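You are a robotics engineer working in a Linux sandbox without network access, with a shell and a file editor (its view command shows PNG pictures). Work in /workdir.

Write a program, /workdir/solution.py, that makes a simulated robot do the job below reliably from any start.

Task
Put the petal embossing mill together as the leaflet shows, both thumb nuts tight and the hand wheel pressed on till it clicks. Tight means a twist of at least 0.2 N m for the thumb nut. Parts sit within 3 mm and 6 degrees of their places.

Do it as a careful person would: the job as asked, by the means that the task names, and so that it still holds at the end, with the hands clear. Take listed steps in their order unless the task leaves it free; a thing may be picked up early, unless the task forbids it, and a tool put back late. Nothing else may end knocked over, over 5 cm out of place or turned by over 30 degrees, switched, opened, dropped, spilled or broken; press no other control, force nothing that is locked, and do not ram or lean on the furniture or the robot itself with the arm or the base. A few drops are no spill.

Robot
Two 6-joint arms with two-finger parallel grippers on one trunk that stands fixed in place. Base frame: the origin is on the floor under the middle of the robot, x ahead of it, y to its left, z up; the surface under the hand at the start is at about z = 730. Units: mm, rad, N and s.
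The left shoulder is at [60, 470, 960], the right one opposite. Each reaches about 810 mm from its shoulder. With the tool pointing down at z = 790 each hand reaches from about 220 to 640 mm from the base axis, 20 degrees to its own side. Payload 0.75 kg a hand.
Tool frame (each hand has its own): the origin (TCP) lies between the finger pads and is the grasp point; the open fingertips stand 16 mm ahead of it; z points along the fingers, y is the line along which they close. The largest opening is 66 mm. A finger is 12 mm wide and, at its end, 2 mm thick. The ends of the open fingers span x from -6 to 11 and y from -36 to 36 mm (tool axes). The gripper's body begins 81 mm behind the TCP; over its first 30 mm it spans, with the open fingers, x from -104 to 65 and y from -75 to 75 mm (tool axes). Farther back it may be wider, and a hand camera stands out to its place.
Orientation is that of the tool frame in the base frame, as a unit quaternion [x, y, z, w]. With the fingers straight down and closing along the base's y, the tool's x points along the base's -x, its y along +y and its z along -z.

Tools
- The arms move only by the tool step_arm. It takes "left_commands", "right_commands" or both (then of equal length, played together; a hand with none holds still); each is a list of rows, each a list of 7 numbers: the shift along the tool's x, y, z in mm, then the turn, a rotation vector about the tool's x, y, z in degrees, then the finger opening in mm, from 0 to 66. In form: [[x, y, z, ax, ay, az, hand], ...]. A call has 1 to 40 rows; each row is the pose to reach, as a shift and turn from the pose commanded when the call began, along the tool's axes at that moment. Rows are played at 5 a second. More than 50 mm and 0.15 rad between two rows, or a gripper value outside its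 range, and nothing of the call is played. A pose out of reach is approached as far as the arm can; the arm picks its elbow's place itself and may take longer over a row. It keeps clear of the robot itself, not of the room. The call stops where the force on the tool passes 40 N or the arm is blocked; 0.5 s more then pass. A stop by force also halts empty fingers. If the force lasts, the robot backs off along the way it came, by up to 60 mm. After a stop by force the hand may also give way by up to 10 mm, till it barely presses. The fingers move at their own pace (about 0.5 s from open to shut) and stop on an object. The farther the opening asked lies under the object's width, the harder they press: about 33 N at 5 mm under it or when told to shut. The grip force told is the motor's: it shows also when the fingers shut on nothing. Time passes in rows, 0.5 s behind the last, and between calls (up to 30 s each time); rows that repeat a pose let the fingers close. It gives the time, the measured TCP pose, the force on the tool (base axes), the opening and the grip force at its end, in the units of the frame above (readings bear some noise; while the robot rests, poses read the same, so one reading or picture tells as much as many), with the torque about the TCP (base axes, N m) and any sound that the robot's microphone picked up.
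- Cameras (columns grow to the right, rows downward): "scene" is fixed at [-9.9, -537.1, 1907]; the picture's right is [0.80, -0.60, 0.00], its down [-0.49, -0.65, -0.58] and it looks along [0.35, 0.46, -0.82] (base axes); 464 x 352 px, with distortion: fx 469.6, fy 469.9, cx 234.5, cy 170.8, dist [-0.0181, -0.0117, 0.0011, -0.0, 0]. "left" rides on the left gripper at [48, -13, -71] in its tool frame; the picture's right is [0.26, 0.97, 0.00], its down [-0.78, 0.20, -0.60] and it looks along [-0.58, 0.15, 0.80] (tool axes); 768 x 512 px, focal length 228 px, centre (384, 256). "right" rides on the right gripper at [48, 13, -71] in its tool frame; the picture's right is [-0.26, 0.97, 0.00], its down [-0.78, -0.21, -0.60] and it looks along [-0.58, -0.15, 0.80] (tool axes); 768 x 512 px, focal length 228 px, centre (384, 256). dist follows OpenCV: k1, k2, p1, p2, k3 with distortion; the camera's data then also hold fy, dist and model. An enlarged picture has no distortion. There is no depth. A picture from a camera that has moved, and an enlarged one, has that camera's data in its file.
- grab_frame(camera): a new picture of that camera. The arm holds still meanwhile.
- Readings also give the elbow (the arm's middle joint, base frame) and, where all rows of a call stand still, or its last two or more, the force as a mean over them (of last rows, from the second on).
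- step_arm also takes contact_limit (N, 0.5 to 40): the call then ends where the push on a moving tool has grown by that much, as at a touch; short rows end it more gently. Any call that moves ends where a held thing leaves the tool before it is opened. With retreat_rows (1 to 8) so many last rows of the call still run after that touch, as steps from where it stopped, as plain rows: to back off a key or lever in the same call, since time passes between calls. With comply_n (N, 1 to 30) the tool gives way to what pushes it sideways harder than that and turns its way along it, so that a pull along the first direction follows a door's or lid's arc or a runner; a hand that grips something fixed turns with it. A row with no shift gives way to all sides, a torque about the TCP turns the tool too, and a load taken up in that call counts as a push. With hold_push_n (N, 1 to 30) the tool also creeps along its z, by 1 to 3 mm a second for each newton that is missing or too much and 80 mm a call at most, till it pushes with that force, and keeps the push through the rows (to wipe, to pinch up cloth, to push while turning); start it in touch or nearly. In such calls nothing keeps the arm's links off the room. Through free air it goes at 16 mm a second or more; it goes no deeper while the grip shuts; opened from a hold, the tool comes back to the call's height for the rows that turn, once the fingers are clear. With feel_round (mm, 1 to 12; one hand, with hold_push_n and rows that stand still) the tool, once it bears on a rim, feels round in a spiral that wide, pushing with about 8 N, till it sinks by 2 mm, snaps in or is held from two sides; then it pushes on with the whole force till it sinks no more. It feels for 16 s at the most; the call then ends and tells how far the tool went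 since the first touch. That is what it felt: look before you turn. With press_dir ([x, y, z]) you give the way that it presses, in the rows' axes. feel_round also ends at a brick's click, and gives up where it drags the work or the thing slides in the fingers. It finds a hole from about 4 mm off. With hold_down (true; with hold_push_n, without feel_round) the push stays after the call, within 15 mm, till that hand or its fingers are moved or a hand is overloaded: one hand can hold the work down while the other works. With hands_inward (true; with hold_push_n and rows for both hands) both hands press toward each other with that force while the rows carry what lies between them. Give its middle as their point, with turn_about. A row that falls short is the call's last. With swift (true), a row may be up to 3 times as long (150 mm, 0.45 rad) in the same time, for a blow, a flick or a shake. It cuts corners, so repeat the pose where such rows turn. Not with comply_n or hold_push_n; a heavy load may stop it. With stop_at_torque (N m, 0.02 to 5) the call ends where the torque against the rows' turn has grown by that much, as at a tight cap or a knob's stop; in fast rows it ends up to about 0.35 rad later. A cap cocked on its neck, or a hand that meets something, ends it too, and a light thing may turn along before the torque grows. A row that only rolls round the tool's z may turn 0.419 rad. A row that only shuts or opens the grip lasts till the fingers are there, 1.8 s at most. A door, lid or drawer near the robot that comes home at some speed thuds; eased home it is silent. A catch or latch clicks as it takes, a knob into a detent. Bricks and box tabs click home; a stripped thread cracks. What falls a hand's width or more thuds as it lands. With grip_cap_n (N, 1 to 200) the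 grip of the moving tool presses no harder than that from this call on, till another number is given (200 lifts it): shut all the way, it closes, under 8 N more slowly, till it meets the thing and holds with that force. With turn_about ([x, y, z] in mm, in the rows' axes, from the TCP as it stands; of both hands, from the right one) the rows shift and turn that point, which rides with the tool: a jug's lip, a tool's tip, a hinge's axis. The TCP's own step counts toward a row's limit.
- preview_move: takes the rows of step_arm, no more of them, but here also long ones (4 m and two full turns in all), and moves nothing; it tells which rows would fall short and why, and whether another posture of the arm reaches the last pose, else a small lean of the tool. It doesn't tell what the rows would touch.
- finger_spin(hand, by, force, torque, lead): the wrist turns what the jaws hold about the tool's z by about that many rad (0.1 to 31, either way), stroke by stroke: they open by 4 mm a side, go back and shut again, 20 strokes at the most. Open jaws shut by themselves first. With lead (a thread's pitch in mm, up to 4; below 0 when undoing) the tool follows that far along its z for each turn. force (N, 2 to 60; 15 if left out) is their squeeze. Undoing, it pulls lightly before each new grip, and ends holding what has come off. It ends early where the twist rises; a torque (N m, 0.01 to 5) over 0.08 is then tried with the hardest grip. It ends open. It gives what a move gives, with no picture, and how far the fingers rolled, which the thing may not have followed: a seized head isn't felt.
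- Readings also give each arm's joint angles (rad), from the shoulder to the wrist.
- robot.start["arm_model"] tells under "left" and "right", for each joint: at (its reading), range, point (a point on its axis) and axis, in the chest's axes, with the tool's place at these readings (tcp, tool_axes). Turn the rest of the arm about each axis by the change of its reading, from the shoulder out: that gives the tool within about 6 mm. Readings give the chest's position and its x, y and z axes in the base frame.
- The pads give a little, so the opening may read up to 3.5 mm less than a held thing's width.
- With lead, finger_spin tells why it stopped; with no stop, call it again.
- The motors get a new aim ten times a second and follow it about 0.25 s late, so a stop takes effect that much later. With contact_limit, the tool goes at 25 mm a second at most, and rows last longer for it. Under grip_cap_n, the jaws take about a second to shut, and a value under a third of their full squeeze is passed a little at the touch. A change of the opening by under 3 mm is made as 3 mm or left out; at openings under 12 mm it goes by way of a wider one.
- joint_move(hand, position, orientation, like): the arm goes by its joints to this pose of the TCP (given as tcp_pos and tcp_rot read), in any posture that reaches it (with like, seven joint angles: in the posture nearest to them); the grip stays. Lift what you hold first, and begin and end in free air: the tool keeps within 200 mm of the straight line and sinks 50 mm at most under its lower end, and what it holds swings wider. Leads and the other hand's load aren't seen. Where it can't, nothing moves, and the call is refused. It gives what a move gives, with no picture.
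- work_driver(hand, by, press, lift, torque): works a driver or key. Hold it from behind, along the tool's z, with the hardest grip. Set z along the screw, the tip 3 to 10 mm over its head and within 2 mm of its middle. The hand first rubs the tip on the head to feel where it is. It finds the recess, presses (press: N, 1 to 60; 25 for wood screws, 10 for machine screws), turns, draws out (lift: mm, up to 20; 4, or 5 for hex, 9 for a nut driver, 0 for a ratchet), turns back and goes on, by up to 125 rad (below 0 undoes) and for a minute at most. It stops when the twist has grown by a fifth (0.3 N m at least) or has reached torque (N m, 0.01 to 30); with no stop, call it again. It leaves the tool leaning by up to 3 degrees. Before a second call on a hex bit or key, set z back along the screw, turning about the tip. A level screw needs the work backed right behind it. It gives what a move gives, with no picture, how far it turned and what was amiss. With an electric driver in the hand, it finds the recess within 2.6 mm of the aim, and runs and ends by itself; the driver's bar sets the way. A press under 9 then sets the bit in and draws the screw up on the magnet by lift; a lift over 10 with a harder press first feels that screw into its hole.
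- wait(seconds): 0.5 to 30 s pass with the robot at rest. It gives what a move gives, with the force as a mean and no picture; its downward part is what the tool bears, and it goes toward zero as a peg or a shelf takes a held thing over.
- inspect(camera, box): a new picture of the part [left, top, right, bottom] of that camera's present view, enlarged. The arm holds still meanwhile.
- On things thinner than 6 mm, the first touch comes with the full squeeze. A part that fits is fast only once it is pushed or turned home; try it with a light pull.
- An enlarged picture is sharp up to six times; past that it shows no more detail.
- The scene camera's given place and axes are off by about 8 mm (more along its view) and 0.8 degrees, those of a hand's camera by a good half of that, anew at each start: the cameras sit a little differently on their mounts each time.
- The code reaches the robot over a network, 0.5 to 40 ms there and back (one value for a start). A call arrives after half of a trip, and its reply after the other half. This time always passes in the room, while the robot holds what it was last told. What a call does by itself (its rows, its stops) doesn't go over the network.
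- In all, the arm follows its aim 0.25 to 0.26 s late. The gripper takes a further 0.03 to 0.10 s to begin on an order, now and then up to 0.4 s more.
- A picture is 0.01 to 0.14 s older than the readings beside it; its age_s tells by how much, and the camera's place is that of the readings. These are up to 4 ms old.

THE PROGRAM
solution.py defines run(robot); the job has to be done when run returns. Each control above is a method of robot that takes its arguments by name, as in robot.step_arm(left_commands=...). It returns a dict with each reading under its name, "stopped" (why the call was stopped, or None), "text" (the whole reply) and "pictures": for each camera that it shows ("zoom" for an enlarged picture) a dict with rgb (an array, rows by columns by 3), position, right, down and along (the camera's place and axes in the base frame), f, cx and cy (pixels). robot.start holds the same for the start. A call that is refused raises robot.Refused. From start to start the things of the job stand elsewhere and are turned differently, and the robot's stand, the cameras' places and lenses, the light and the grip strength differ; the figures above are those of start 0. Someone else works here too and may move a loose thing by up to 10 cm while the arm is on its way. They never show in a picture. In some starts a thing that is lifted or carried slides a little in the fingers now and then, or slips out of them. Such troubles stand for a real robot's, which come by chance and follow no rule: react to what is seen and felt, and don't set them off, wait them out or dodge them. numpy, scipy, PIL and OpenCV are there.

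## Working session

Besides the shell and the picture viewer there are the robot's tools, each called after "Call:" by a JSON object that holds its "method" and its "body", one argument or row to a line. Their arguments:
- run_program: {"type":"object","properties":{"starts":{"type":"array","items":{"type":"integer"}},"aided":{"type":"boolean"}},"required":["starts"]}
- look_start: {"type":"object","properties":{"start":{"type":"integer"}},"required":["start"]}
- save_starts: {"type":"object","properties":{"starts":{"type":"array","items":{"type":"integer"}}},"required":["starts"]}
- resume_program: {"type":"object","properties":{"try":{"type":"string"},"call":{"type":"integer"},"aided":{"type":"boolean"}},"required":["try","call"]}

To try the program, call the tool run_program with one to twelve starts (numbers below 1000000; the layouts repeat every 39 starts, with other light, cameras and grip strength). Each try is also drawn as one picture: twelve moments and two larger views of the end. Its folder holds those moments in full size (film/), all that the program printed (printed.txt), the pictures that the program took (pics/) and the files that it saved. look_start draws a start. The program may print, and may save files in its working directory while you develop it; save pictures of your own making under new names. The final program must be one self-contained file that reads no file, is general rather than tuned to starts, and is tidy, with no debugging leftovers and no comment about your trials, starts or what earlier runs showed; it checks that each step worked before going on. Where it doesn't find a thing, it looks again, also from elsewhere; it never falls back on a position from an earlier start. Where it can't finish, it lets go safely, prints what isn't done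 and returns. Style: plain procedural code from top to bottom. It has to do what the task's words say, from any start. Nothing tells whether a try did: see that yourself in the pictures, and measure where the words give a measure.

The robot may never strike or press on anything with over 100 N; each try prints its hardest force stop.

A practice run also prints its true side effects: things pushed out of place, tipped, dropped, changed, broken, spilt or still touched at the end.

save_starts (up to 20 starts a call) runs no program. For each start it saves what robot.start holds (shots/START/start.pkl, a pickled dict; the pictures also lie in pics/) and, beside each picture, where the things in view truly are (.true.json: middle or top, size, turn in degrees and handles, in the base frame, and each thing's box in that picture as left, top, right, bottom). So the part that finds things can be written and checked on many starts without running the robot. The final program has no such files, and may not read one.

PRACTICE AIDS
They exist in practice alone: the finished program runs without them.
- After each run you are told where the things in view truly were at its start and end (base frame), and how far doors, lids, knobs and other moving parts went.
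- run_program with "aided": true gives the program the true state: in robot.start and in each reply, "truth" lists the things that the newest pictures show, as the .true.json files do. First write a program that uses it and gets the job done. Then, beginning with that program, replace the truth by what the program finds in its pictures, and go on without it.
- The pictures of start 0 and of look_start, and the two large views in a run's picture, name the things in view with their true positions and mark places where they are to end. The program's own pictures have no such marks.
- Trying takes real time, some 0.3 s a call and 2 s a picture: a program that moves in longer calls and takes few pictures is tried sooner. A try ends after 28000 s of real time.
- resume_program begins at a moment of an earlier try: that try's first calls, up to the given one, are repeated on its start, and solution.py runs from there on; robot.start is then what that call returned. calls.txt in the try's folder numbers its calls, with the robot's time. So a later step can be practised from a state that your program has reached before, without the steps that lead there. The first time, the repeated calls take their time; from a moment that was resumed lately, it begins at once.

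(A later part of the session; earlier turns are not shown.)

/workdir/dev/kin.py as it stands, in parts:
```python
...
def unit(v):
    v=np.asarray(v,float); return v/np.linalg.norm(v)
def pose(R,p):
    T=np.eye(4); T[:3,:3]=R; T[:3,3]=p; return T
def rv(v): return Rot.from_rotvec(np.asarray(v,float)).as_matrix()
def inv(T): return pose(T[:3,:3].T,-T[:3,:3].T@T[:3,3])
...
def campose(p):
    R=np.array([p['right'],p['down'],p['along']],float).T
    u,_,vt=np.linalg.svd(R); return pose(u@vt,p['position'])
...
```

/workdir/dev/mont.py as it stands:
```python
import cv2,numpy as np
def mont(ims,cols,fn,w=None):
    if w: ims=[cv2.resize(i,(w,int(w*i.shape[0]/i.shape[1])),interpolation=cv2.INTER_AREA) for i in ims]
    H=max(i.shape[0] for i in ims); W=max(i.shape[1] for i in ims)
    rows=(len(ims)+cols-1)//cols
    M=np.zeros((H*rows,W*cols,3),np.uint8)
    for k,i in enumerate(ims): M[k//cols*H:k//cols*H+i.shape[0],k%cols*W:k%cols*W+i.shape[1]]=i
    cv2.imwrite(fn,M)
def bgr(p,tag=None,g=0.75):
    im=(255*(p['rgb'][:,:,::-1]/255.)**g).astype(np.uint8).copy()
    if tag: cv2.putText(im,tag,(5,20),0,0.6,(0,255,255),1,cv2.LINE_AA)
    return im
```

View /tmp/a.png

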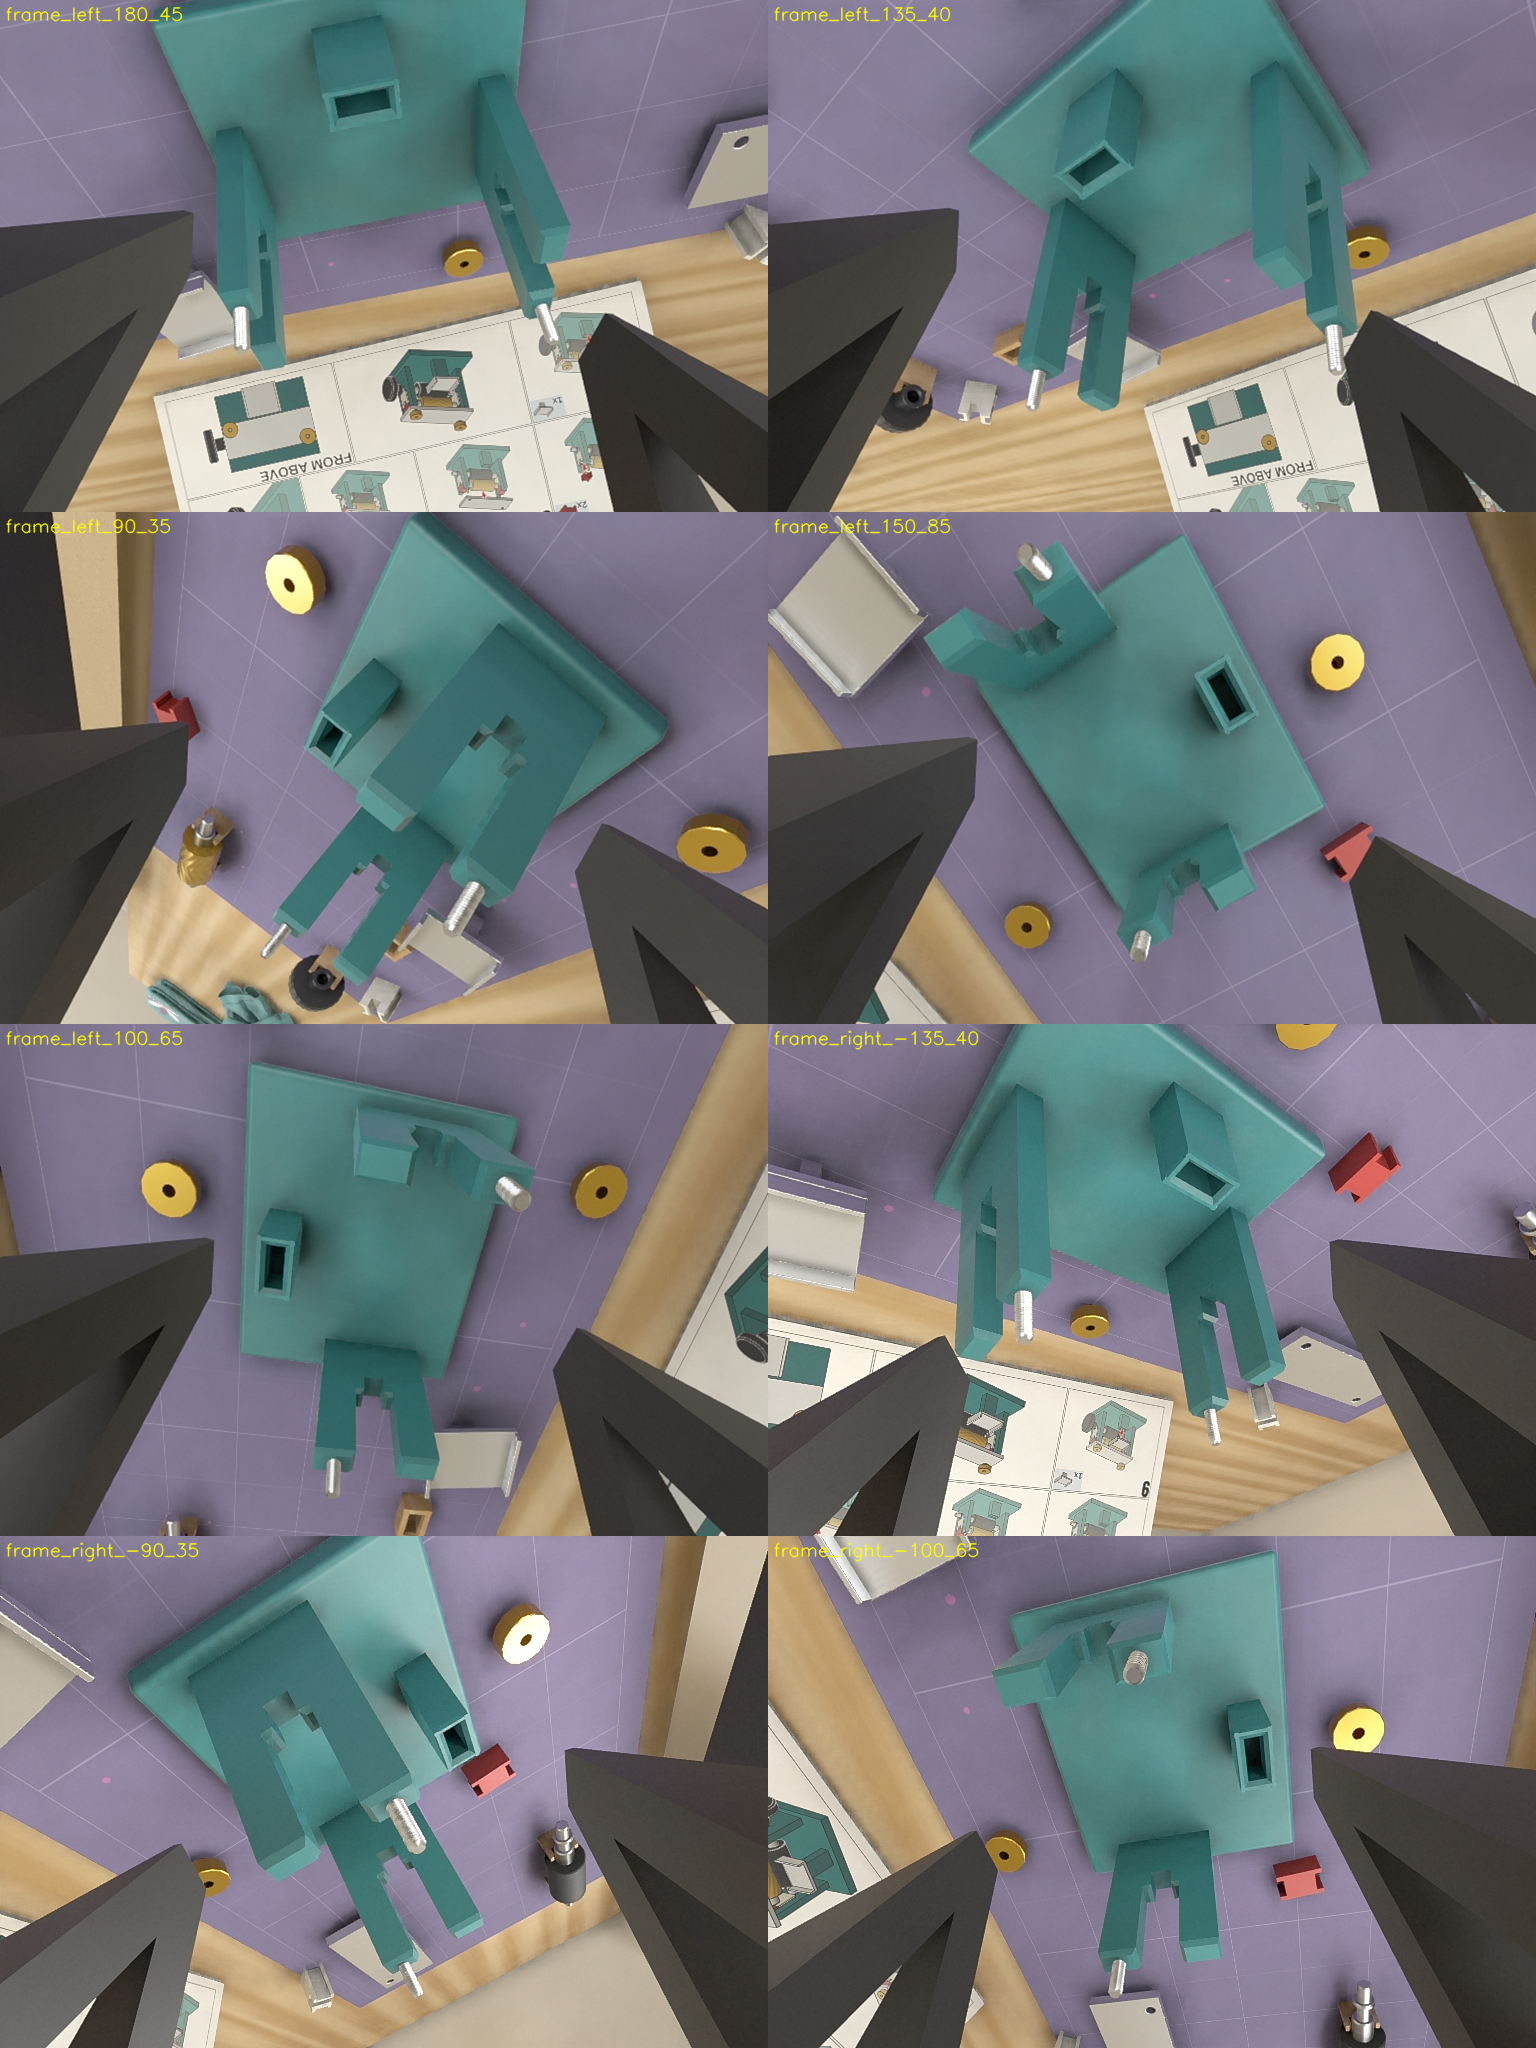

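```bash
cd /workdir; python3 - <<'E'
import sys; sys.path.insert(0,'dev')
from mont import *
import pickle
D=pickle.load(open('runs/003_start8/data.pkl','rb'))
def crop(d):
    im=bgr(d['zoom'])[:,128:640].copy(); cv2.putText(im,d['tag'],(5,20),0,0.6,(0,255,255),1); return im
mont([crop(d) for d in D if d['tag'].split('_')[0] in('bearing','press','nut')],3,'/tmp/a.png')
mont([crop(d) for d in D if d['tag'].split('_')[0] in('feed','wheel')],3,'/tmp/b.png')
mont([bgr(d['zoom'],d['tag']) for d in D if d['tag'].split('_')[0] in('rubber','bridge','brass')],3,'/tmp/c.png',640)
E
```

```text
(no output)
```

View /tmp/a.png

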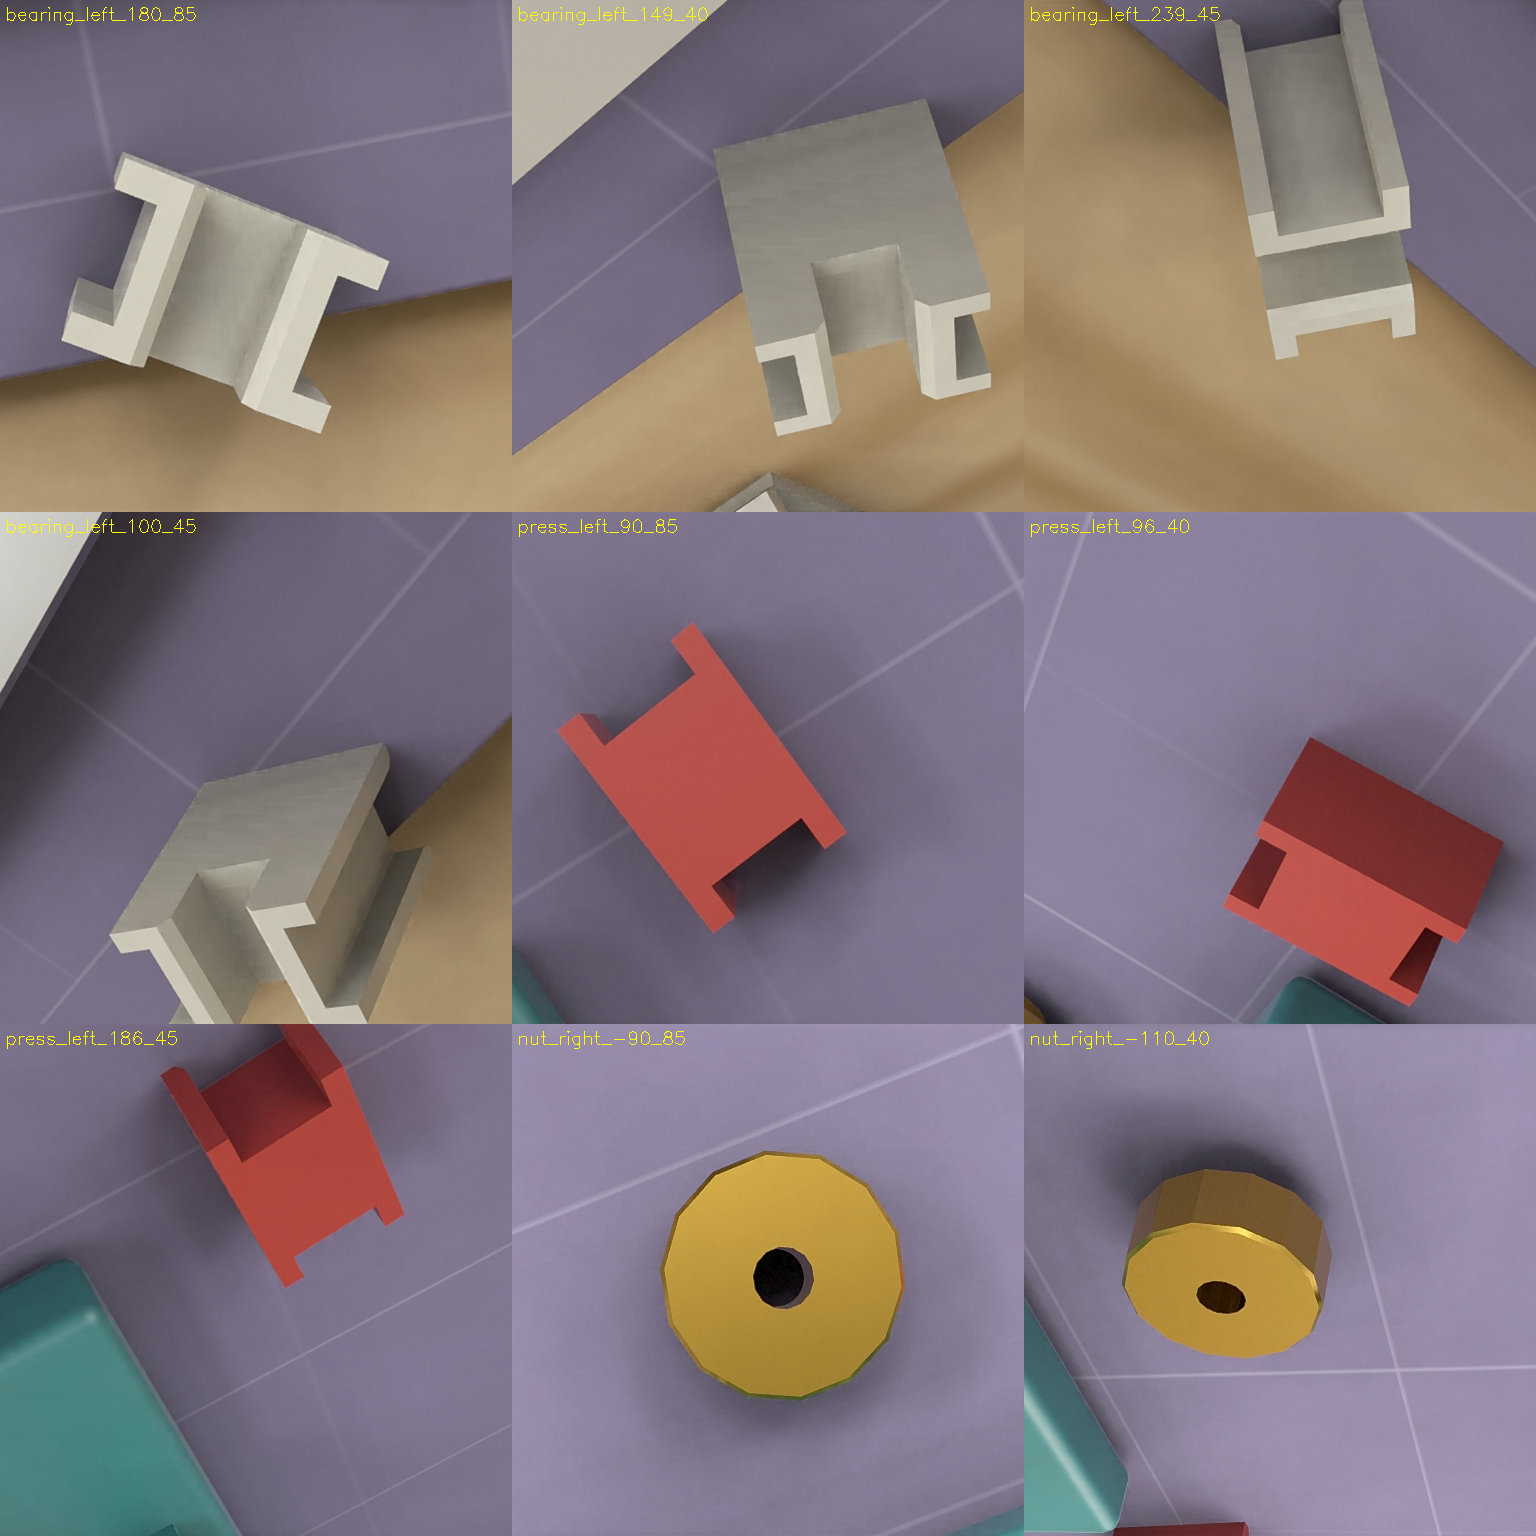

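View /tmp/b.png

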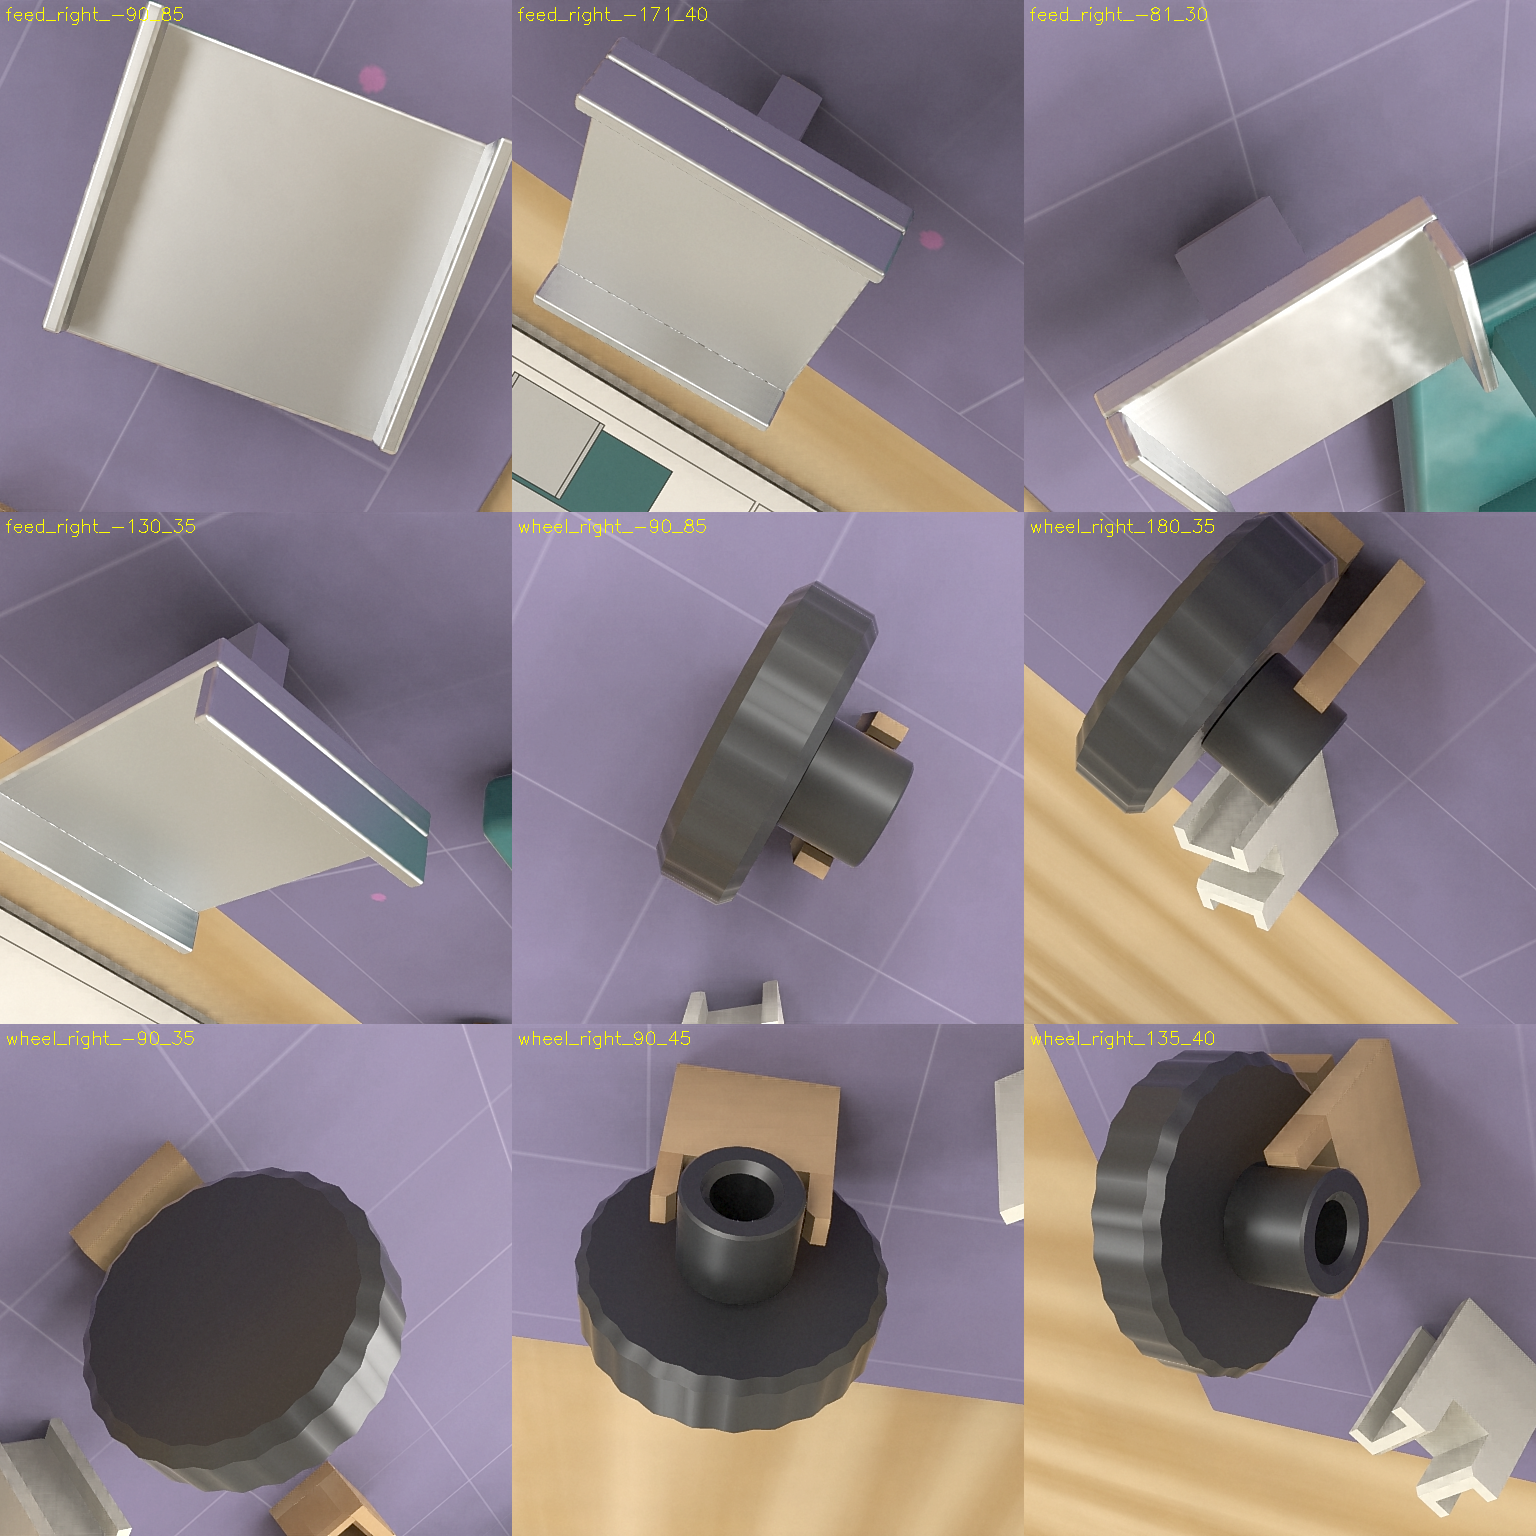

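View /tmp/c.png

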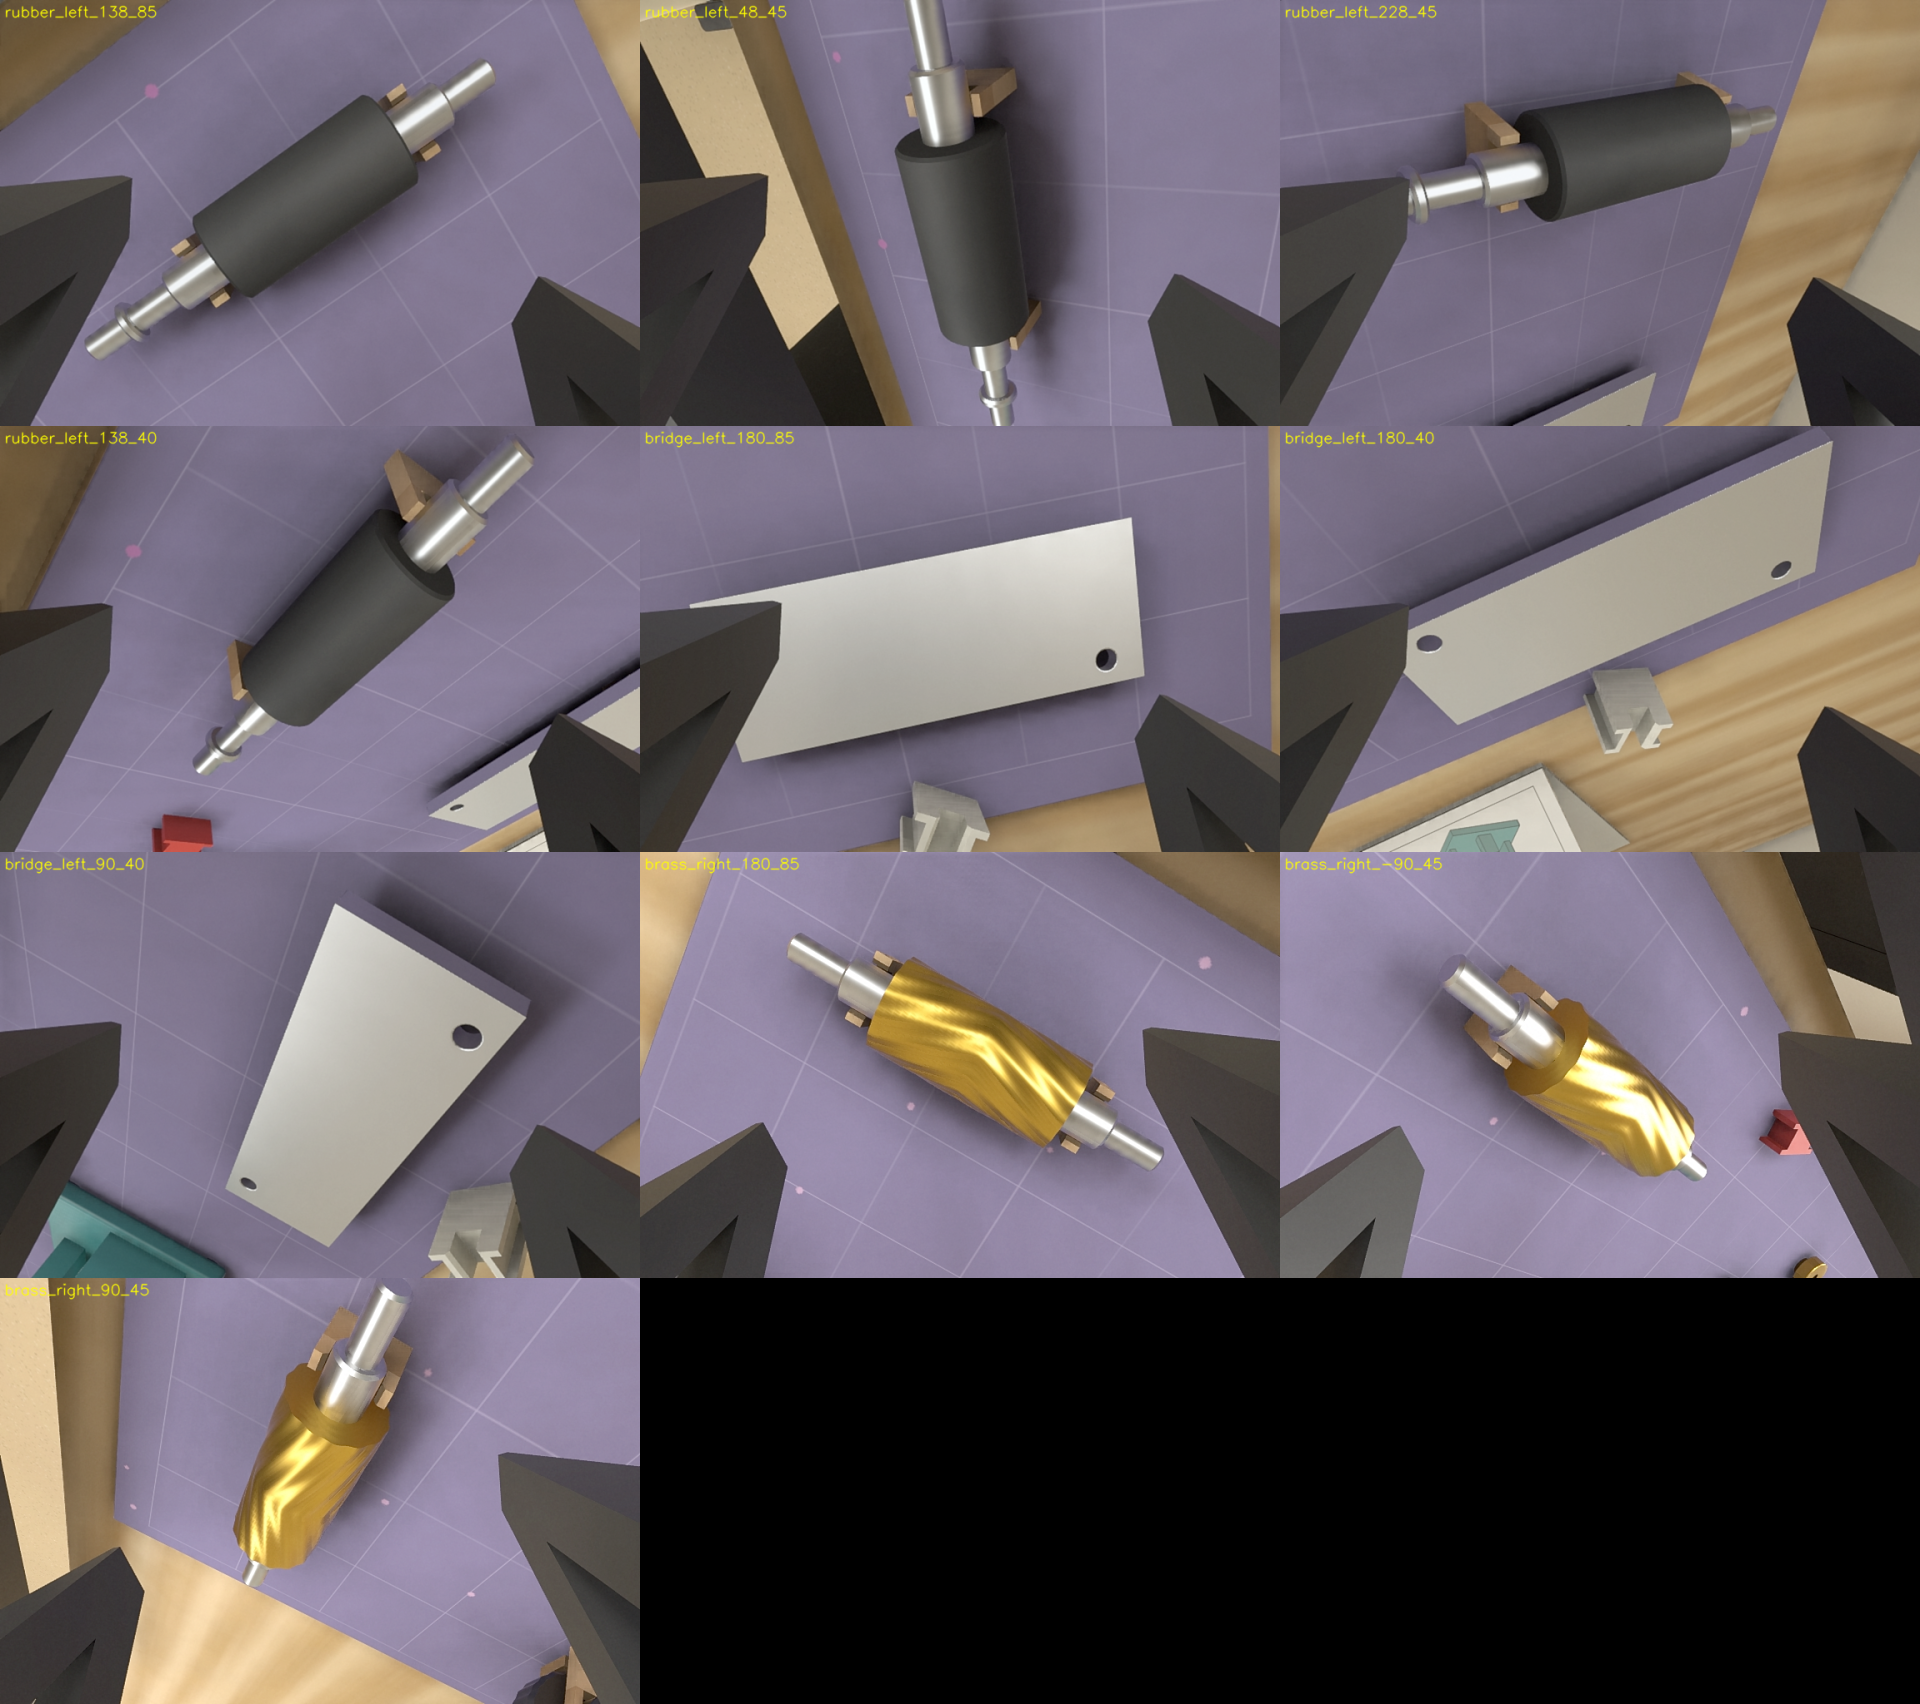

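```bash
cd /workdir; cat > dev/fit.py <<'E'
import numpy as np, cv2
from scipy.spatial import ConvexHull
from kin import *
def move(T,p): return np.asarray(p,float)@T[:3,:3].T+T[:3,3]
def box(x0,x1,y0,y1,z0,z1):
    return np.array([[x,y,z] for x in (x0,x1) for y in (y0,y1) for z in (z0,z1)],float)
def ring(r,z,n=32,x=0,y=0):
    a=np.arange(n)*2*np.pi/n
    return np.c_[x+r*np.cos(a),y+r*np.sin(a),np.full(n,float(z))]
def lathe(prof,n=32,x=0,y=0): return np.vstack([ring(r,z,n,x,y) for r,z in prof])
def rounded(x0,x1,y0,y1,z0,z1,r):
    a=np.radians(np.arange(0,91,15))
    o=np.array([[np.cos(u)*np.cos(v),np.sin(u)*np.cos(v),np.sin(v)] for u in a[::6] for v in a]+[[np.cos(u),np.sin(u),0] for u in a])
    c=np.array([x0+x1,y0+y1,z0+z1])/2; h=np.array([x1-x0,y1-y0,z1-z0])/2-r
    return np.vstack([c+s*(h+r*o) for s in box(-1,1,-1,1,-1,1)])
def depth(model,p):
    return np.maximum.reduceat(p@model['planes'][:,:3].T+model['planes'][:,3],model['first'],axis=1).min(1)
def shape(pieces,marks=(),step=1.5,soft=20):
    planes,first,rows=[],[],[]
    for k,P in enumerate(pieces):
        H=ConvexHull(P); first.append(len(planes)); planes+=list(np.unique(H.equations.round(5),axis=0))
        for i,nb in enumerate(H.neighbors):
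            for c,j in enumerate(nb):
                n1,n2=H.equations[i,:3],H.equations[j,:3]
                if j<i or n1@n2>0.9999: continue
                a,b=P[np.delete(H.simplices[i],c)]; L=np.linalg.norm(b-a)
                if L<0.3: continue
                n=max(1,int(round(L/step)))
                rows+=[np.r_[a+(b-a)*(m+.5)/n,(b-a)/L,n1,n2,n1@n2>np.cos(np.radians(soft)),L/n,k] for m in range(n)]
    M=dict(planes=np.array(planes),first=np.array(first),pieces=pieces); E=np.array(rows)
    if len(pieces)>1:
        u=E[:,6:9]; v=np.cross(E[:,3:6],u)
        inside=sum(depth(M,E[:,:3]+0.12*(np.cos(a)*u+np.sin(a)*v))<0 for a in (np.arange(24)+.5)*np.pi/12)
        E=E[(inside<23)&((inside!=12)|(E[:,12]>0))]
    for P,n in marks:
        Q=np.roll(P,1,0); L=np.linalg.norm(P-Q,axis=1)
        E=np.vstack([E,np.c_[(P+Q)/2,(P-Q)/L[:,None],np.tile(np.r_[n,n,0],(len(P),1)),L,np.full(len(P),-1)]])
    M.update(at=E[:,:3],tan=E[:,3:6],n1=E[:,6:9],n2=E[:,9:12],soft=E[:,12]>0,len=E[:,13],piece=E[:,14].astype(int))
    return M
def blocked(model,eye,p,grow=-0.05):
    n,d=model['planes'][:,:3],model['planes'][:,3]-grow
    a=p@n.T+d; b=n@eye+d
    with np.errstate(divide='ignore',invalid='ignore'): t=a/(a-b)
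    lo=np.maximum.reduceat(np.where(a>0,np.where(b>0,2,t),0),model['first'],axis=1)
    hi=np.minimum.reduceat(np.where((b>0)&(a<=0),t,1),model['first'],axis=1)
    return (lo<hi).any(1)
def view(p):
    im=cv2.GaussianBlur(np.sqrt(p['rgb'].astype(np.float32)+8)*16,(0,0),0.8)
    return dict(im=im,f=p['f'],c=np.array([p['cx'],p['cy']])-0.5,rgb=p['rgb'],C=campose(p))
def project(V,x): return V['f']*x[:,:2]/np.maximum(x[:,2:],1)+V['c']
def seen(V,model,T,others=()):
    eye=inv(T)[:3,3]; to=eye-model['at']
    a,b=(to*model['n1']).sum(1),(to*model['n2']).sum(1)
    x=move(T,model['at']); uv=project(V,x); h,w=V['im'].shape[:2]
    i=np.flatnonzero(np.where(model['soft'],a*b<0,np.maximum(a,b)>0)&(x[:,2]>15)&(uv>3).all(1)&(uv<[w-4,h-4]).all(1))
    i=i[~blocked(model,eye,model['at'][i])]
    for m,U,grow in others:
        W=inv(U); i=i[~blocked(m,W[:3,3],move(W,x[i]),grow)]
    return i
def lines(V,model,T,i):
    x=move(T,model['at'][i]); uv=project(V,x)
    t=project(V,x+0.1*model['tan'][i]@T[:3,:3].T)-uv; L=np.linalg.norm(t,axis=1)+1e-9
    t/=L[:,None]
    return x,uv,np.c_[-t[:,1],t[:,0]],L*10*model['len'][i]
def profiles(V,uv,n,reach):
    s=np.arange(-reach-1,reach+2,dtype=np.float32)
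    P=0
    for k in (-1.5,0,1.5):
        g=(uv+k*np.c_[n[:,1],-n[:,0]])[:,None]+s[None,:,None]*n[:,None]
        P=P+cv2.remap(V['im'],g.astype(np.float32),None,cv2.INTER_LINEAR,borderMode=cv2.BORDER_REPLICATE)/3
    G=np.linalg.norm(P[:,2:]-P[:,:-2],axis=2)/2
    l,m,r=G[:,:-2],G[:,1:-1],G[:,2:]
    peak=(m>=l)&(m>r)
    where=s[2:-2]+np.where(peak,0.5*(l-r)/np.minimum(l-2*m+r,-1e-6),0)
    return where,peak*m**2/(m**2+16)*np.clip(m-1,0,1)
def jac(V,x,n,c):
    g=V['f']/x[:,2:]*np.c_[n,-(n*x[:,:2]).sum(1)/x[:,2]]
    return np.c_[g,np.cross(x-c,g)]
def bump(T,d,c):
    R=rv(d[3:]); return pose(R,c-R@c+d[:3])@T
def refine(V,model,T,others=(),sigmas=(8,5,3,2,1.2),sp=(10,0.1)):
    T0=T.copy()
    for sg in sigmas:
        i=seen(V,model,T,others)
        if len(i)<6: return T,0
        x,uv,n,L=lines(V,model,T,i); c=x.mean(0)
        s,e=profiles(V,uv,n,int(3*sg+2)); J=jac(V,x,n,c); d=np.zeros(6)
        D=T@inv(T0); off=np.r_[move(D,c)-c,Rot.from_matrix(D[:3,:3]).as_rotvec()]
        P=np.diag(np.repeat([1/sp[0]**2,1/sp[1]**2],3))
        for _ in range(6):
            r=s-(J@d)[:,None]; w=e*np.exp(-r*r/(2*sg*sg)); W=w.sum(1)
            t=(w*s).sum(1)/(W+1e-9); k=np.minimum(L,8)/8*W/(W+0.15)/sg**2*0.3
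            d=np.linalg.solve(J.T@(k[:,None]*J)+P,J.T@(k*t)-P@off)
        T=bump(T,d,c)
    return T,float((w.max(1)*L).sum()/L.sum())
def draw(V,model,T,others=(),im=None,col=(0,255,255)):
    if im is None: im=(255*(V['rgb'][:,:,::-1]/255.)**0.75).astype(np.uint8).copy()
    i=seen(V,model,T,others); x,uv,n,L=lines(V,model,T,i)
    for p in uv: cv2.circle(im,tuple(np.round(p*16).astype(int)),10,col,-1,cv2.LINE_AA,4)
    return im
E
cat > dev/ba0.py <<'E'
import sys; sys.path.insert(0,'dev')
from fit import *; from mont import *
import pickle
from scipy.optimize import least_squares
D=[d for d in pickle.load(open('runs/003_start8/data.pkl','rb')) if d['tag'].startswith('frame')]
# hand-read points in montage coordinates (2 columns of 768x512)
obs={'studL':{0:(553,337),1:(1336,372),2:(452,929),3:(1028,554),4:(521,1200),5:(1216,1441),6:(419,1993)},
'studR':{0:(241,346),1:(1032,407),2:(265,953),3:(1139,952),4:(333,1491),5:(1024,1337),6:(419,1846),7:(1135,1674)},
'baseFL':{3:(1184,534)},
'sockFL':{0:(399,82),1:(1111,133),3:(1225,656)},
'cheekL_front_in_foot':{0:(479,78),1:(1252,78),5:(1229,1207)},
'cheekL_front_out_foot':{0:(504,74),1:(1279,61),2:(499,624),5:(1246,1210)},
'cheekL_back_out_foot':{2:(606,719),4:(466,1122)},
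'cheekR_front_in_foot':{0:(242,127),1:(1068,199),5:(1043,1100)},
'cheekR_front_out_foot':{0:(217,130),1:(1052,206),5:(1017,1084),6:(307,1600)},
'cheekR_back_in_foot':{1:(1136,256)},
'cheekR_back_out_foot':{6:(189,1680)},
}
for k,o in obs.items():
    if len(o)<2: continue
    A=np.zeros((3,3)); b=np.zeros(3)
    for j,(u,v) in o.items():
        V=view(D[j]['zoom']); u-=768*(j%2); v-=512*(j//2)
        d=unit(V['C'][:3,:3]@np.r_[(np.array([u,v])-V['c'])/V['f'],1]); M=np.eye(3)-np.outer(d,d); A+=M; b+=M@V['C'][:3,3]
    print(k,np.round(np.linalg.solve(A,b)-[380,30,739],1))
E
python3 dev/ba0.py
```

```text
studL [ 37.2  38.9 148.5]
studR [ 13.7 -40.9 147.4]
sockFL [-36.3  -1.2  46.3]
cheekL_front_in_foot [-2.  56.7  5.5]
cheekL_front_out_foot [-0.4 63.3 12.3]
cheekL_back_out_foot [54.8 65.7 38.5]
cheekR_front_in_foot [ -2.3 -59.1  11.4]
cheekR_front_out_foot [ -2.4 -67.4  16.5]
```

```bash
cd /workdir; cat >> dev/ba0.py <<'E'
def pts(p):
    xc,w,yo,t,zb,xs,zs=p
    return dict(studL=[xc+xs,yo-t/2,zs],studR=[xc-xs,-yo+t/2,zs],baseFL=[-48,76,zb],
     cheekL_front_in_foot=[xc-w,yo-t,zb],cheekL_front_out_foot=[xc-w,yo,zb],cheekL_back_out_foot=[xc+w,yo,zb],
     cheekR_front_in_foot=[xc-w,-yo+t,zb],cheekR_front_out_foot=[xc-w,-yo,zb],cheekR_back_in_foot=[xc+w,-yo+t,zb],cheekR_back_out_foot=[xc+w,-yo,zb])
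Vs=[view(d['zoom']) for d in D]; W=pose(np.eye(3),[380,30,739])
p0=np.array([30,28,68,12,12,19,134])
def Ts(z): return [inv(V['C'])@bump(W,z[7+6*j:13+6*j],W[:3,3]+[20,0,70]) for j,V in enumerate(Vs)]
def res(z):
    P=pts(z[:7]); r=[]; T=Ts(z)
    for k,o in obs.items():
        if k not in P: continue
        for j,(u,v) in o.items():
            r+=list((project(Vs[j],move(T[j],[P[k]]))[0]-[u-768*(j%2),v-512*(j//2)])/2)
    return np.r_[r,(z[:7]-p0)/[5,5,5,2,2,5,1],z[7:]/np.tile([6,6,6,.05,.05,.05],len(Vs))]
s=least_squares(res,np.r_[p0,np.zeros(6*len(Vs))],loss='soft_l1')
print(s.x[:7].round(1)); print((s.x[7:].reshape(-1,6)*[1,1,1,57.3,57.3,57.3]).round(1)); print(s.fun[:70].round(1))
for d in D: print({k:v for k,v in d['zoom'].items() if k in('f','cx','cy')},d['box'],d['zoom']['position'],d['full']['position'])
E
python3 dev/ba0.py
```

```text
studL [ 37.2  38.9 148.5]
studR [ 13.7 -40.9 147.4]
sockFL [-36.3  -1.2  46.3]
cheekL_front_in_foot [-2.  56.7  5.5]
cheekL_front_out_foot [-0.4 63.3 12.3]
cheekL_back_out_foot [54.8 65.7 38.5]
cheekR_front_in_foot [ -2.3 -59.1  11.4]
cheekR_front_out_foot [ -2.4 -67.4  16.5]
[ 30.   29.   70.4  12.2  12.4  19.4 133.8]
[[-9.800e+00  2.100e+00 -1.410e+01 -1.100e+00  2.900e+00 -2.000e-01]
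 [ 1.900e+00  1.700e+00  3.000e+00 -2.200e+00  1.400e+00  1.300e+00]
 [ 1.560e+01 -9.300e+00  1.940e+01 -4.700e+00  1.000e-01  1.700e+00]
 [ 3.400e+01  1.210e+01  1.328e+02 -1.798e+02  6.410e+01  4.150e+01]
 [-8.700e+00 -7.600e+00  3.400e+00 -2.600e+00  5.100e+00 -7.000e-01]
 [ 5.200e+00  5.000e-01 -7.300e+00 -1.000e-01  1.300e+00  7.000e-01]
 [ 3.000e+00  1.190e+01  7.500e+00  2.200e+00 -0.000e+00  1.000e+00]
 [-0.000e+00  8.000e-01  2.000e-01 -2.000e-01  0.000e+00 -0.000e+00]
 [ 0.000e+00  0.000e+00  0.000e+00  0.000e+00  0.000e+00  0.000e+00]]
[ 0.1  0.5  0.  -0.1  0.   0.1  0.   0.3 -0.1  0.   0.1 -0.1  0.2 -0.1
  0.  -0.2 -0.2  0.  -0.1 -0.2 -0.1 -0.3  0.1 -0.1  0.1  0.1  0.   0.
 -0.  -0.   0.  -0.  -0.1  0.2  0.3  0.   0.7 -0.4 -0.1 -0.3 -0.3  0.2
  0.   0.1 -0.3  2.4  0.  -0.2  0.2 -0.1 -0.1 -0.4 -0.4 -0.8 -0.2 -0.5
  0.1  0.6  0.2  0.4 -0.2  0.1  0.1  0.4  0.4 -0.1 -0.3 -0.5  0.   0.2]
{'f': 565.9, 'cx': 387.7, 'cy': 372.8} [228, 106, 537, 312] [212.7  30.9 997.6] [212.7  30.9 997.7]
{'f': 565.9, 'cx': 385.2, 'cy': 370.3} [229, 107, 538, 313] [254.3 170.8 980.5] [254.3 170.8 980.6]
{'f': 567.7, 'cx': 384.0, 'cy': 371.9} [230, 107, 538, 312] [396.  242.8 964. ] [396.  242.8 964. ]
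{'f': 547.3, 'cx': 397.2, 'cy': 382.2} [219, 97, 538, 310] [ 376.6   43.9 1066. ] [ 376.6   43.9 1066. ]
{'f': 498.2, 'cx': 385.1, 'cy': 356.6} [208, 93, 559, 327] [ 380.4  126.9 1020.8] [ 380.4  126.9 1020.8]
{'f': 567.7, 'cx': 381.5, 'cy': 376.9} [231, 105, 539, 310] [ 255.6 -110.9  982.6] [ 255.6 -110.9  982.8]
{'f': 565.9, 'cx': 385.2, 'cy': 372.8} [229, 106, 538, 312] [ 395.8 -182.1  963.9] [ 395.8 -182.1  964.1]
{'f': 494.0, 'cx': 386.2, 'cy': 351.5} [206, 94, 560, 330] [ 380.4  -65.2 1019.2] [ 380.4  -65.2 1019.3]
{'f': 528.3, 'cx': 408.4, 'cy': 348.8} [208, 106, 539, 326] [ 501.7  -73.1 1005.6] [ 501.7  -73.1 1005.5]
```

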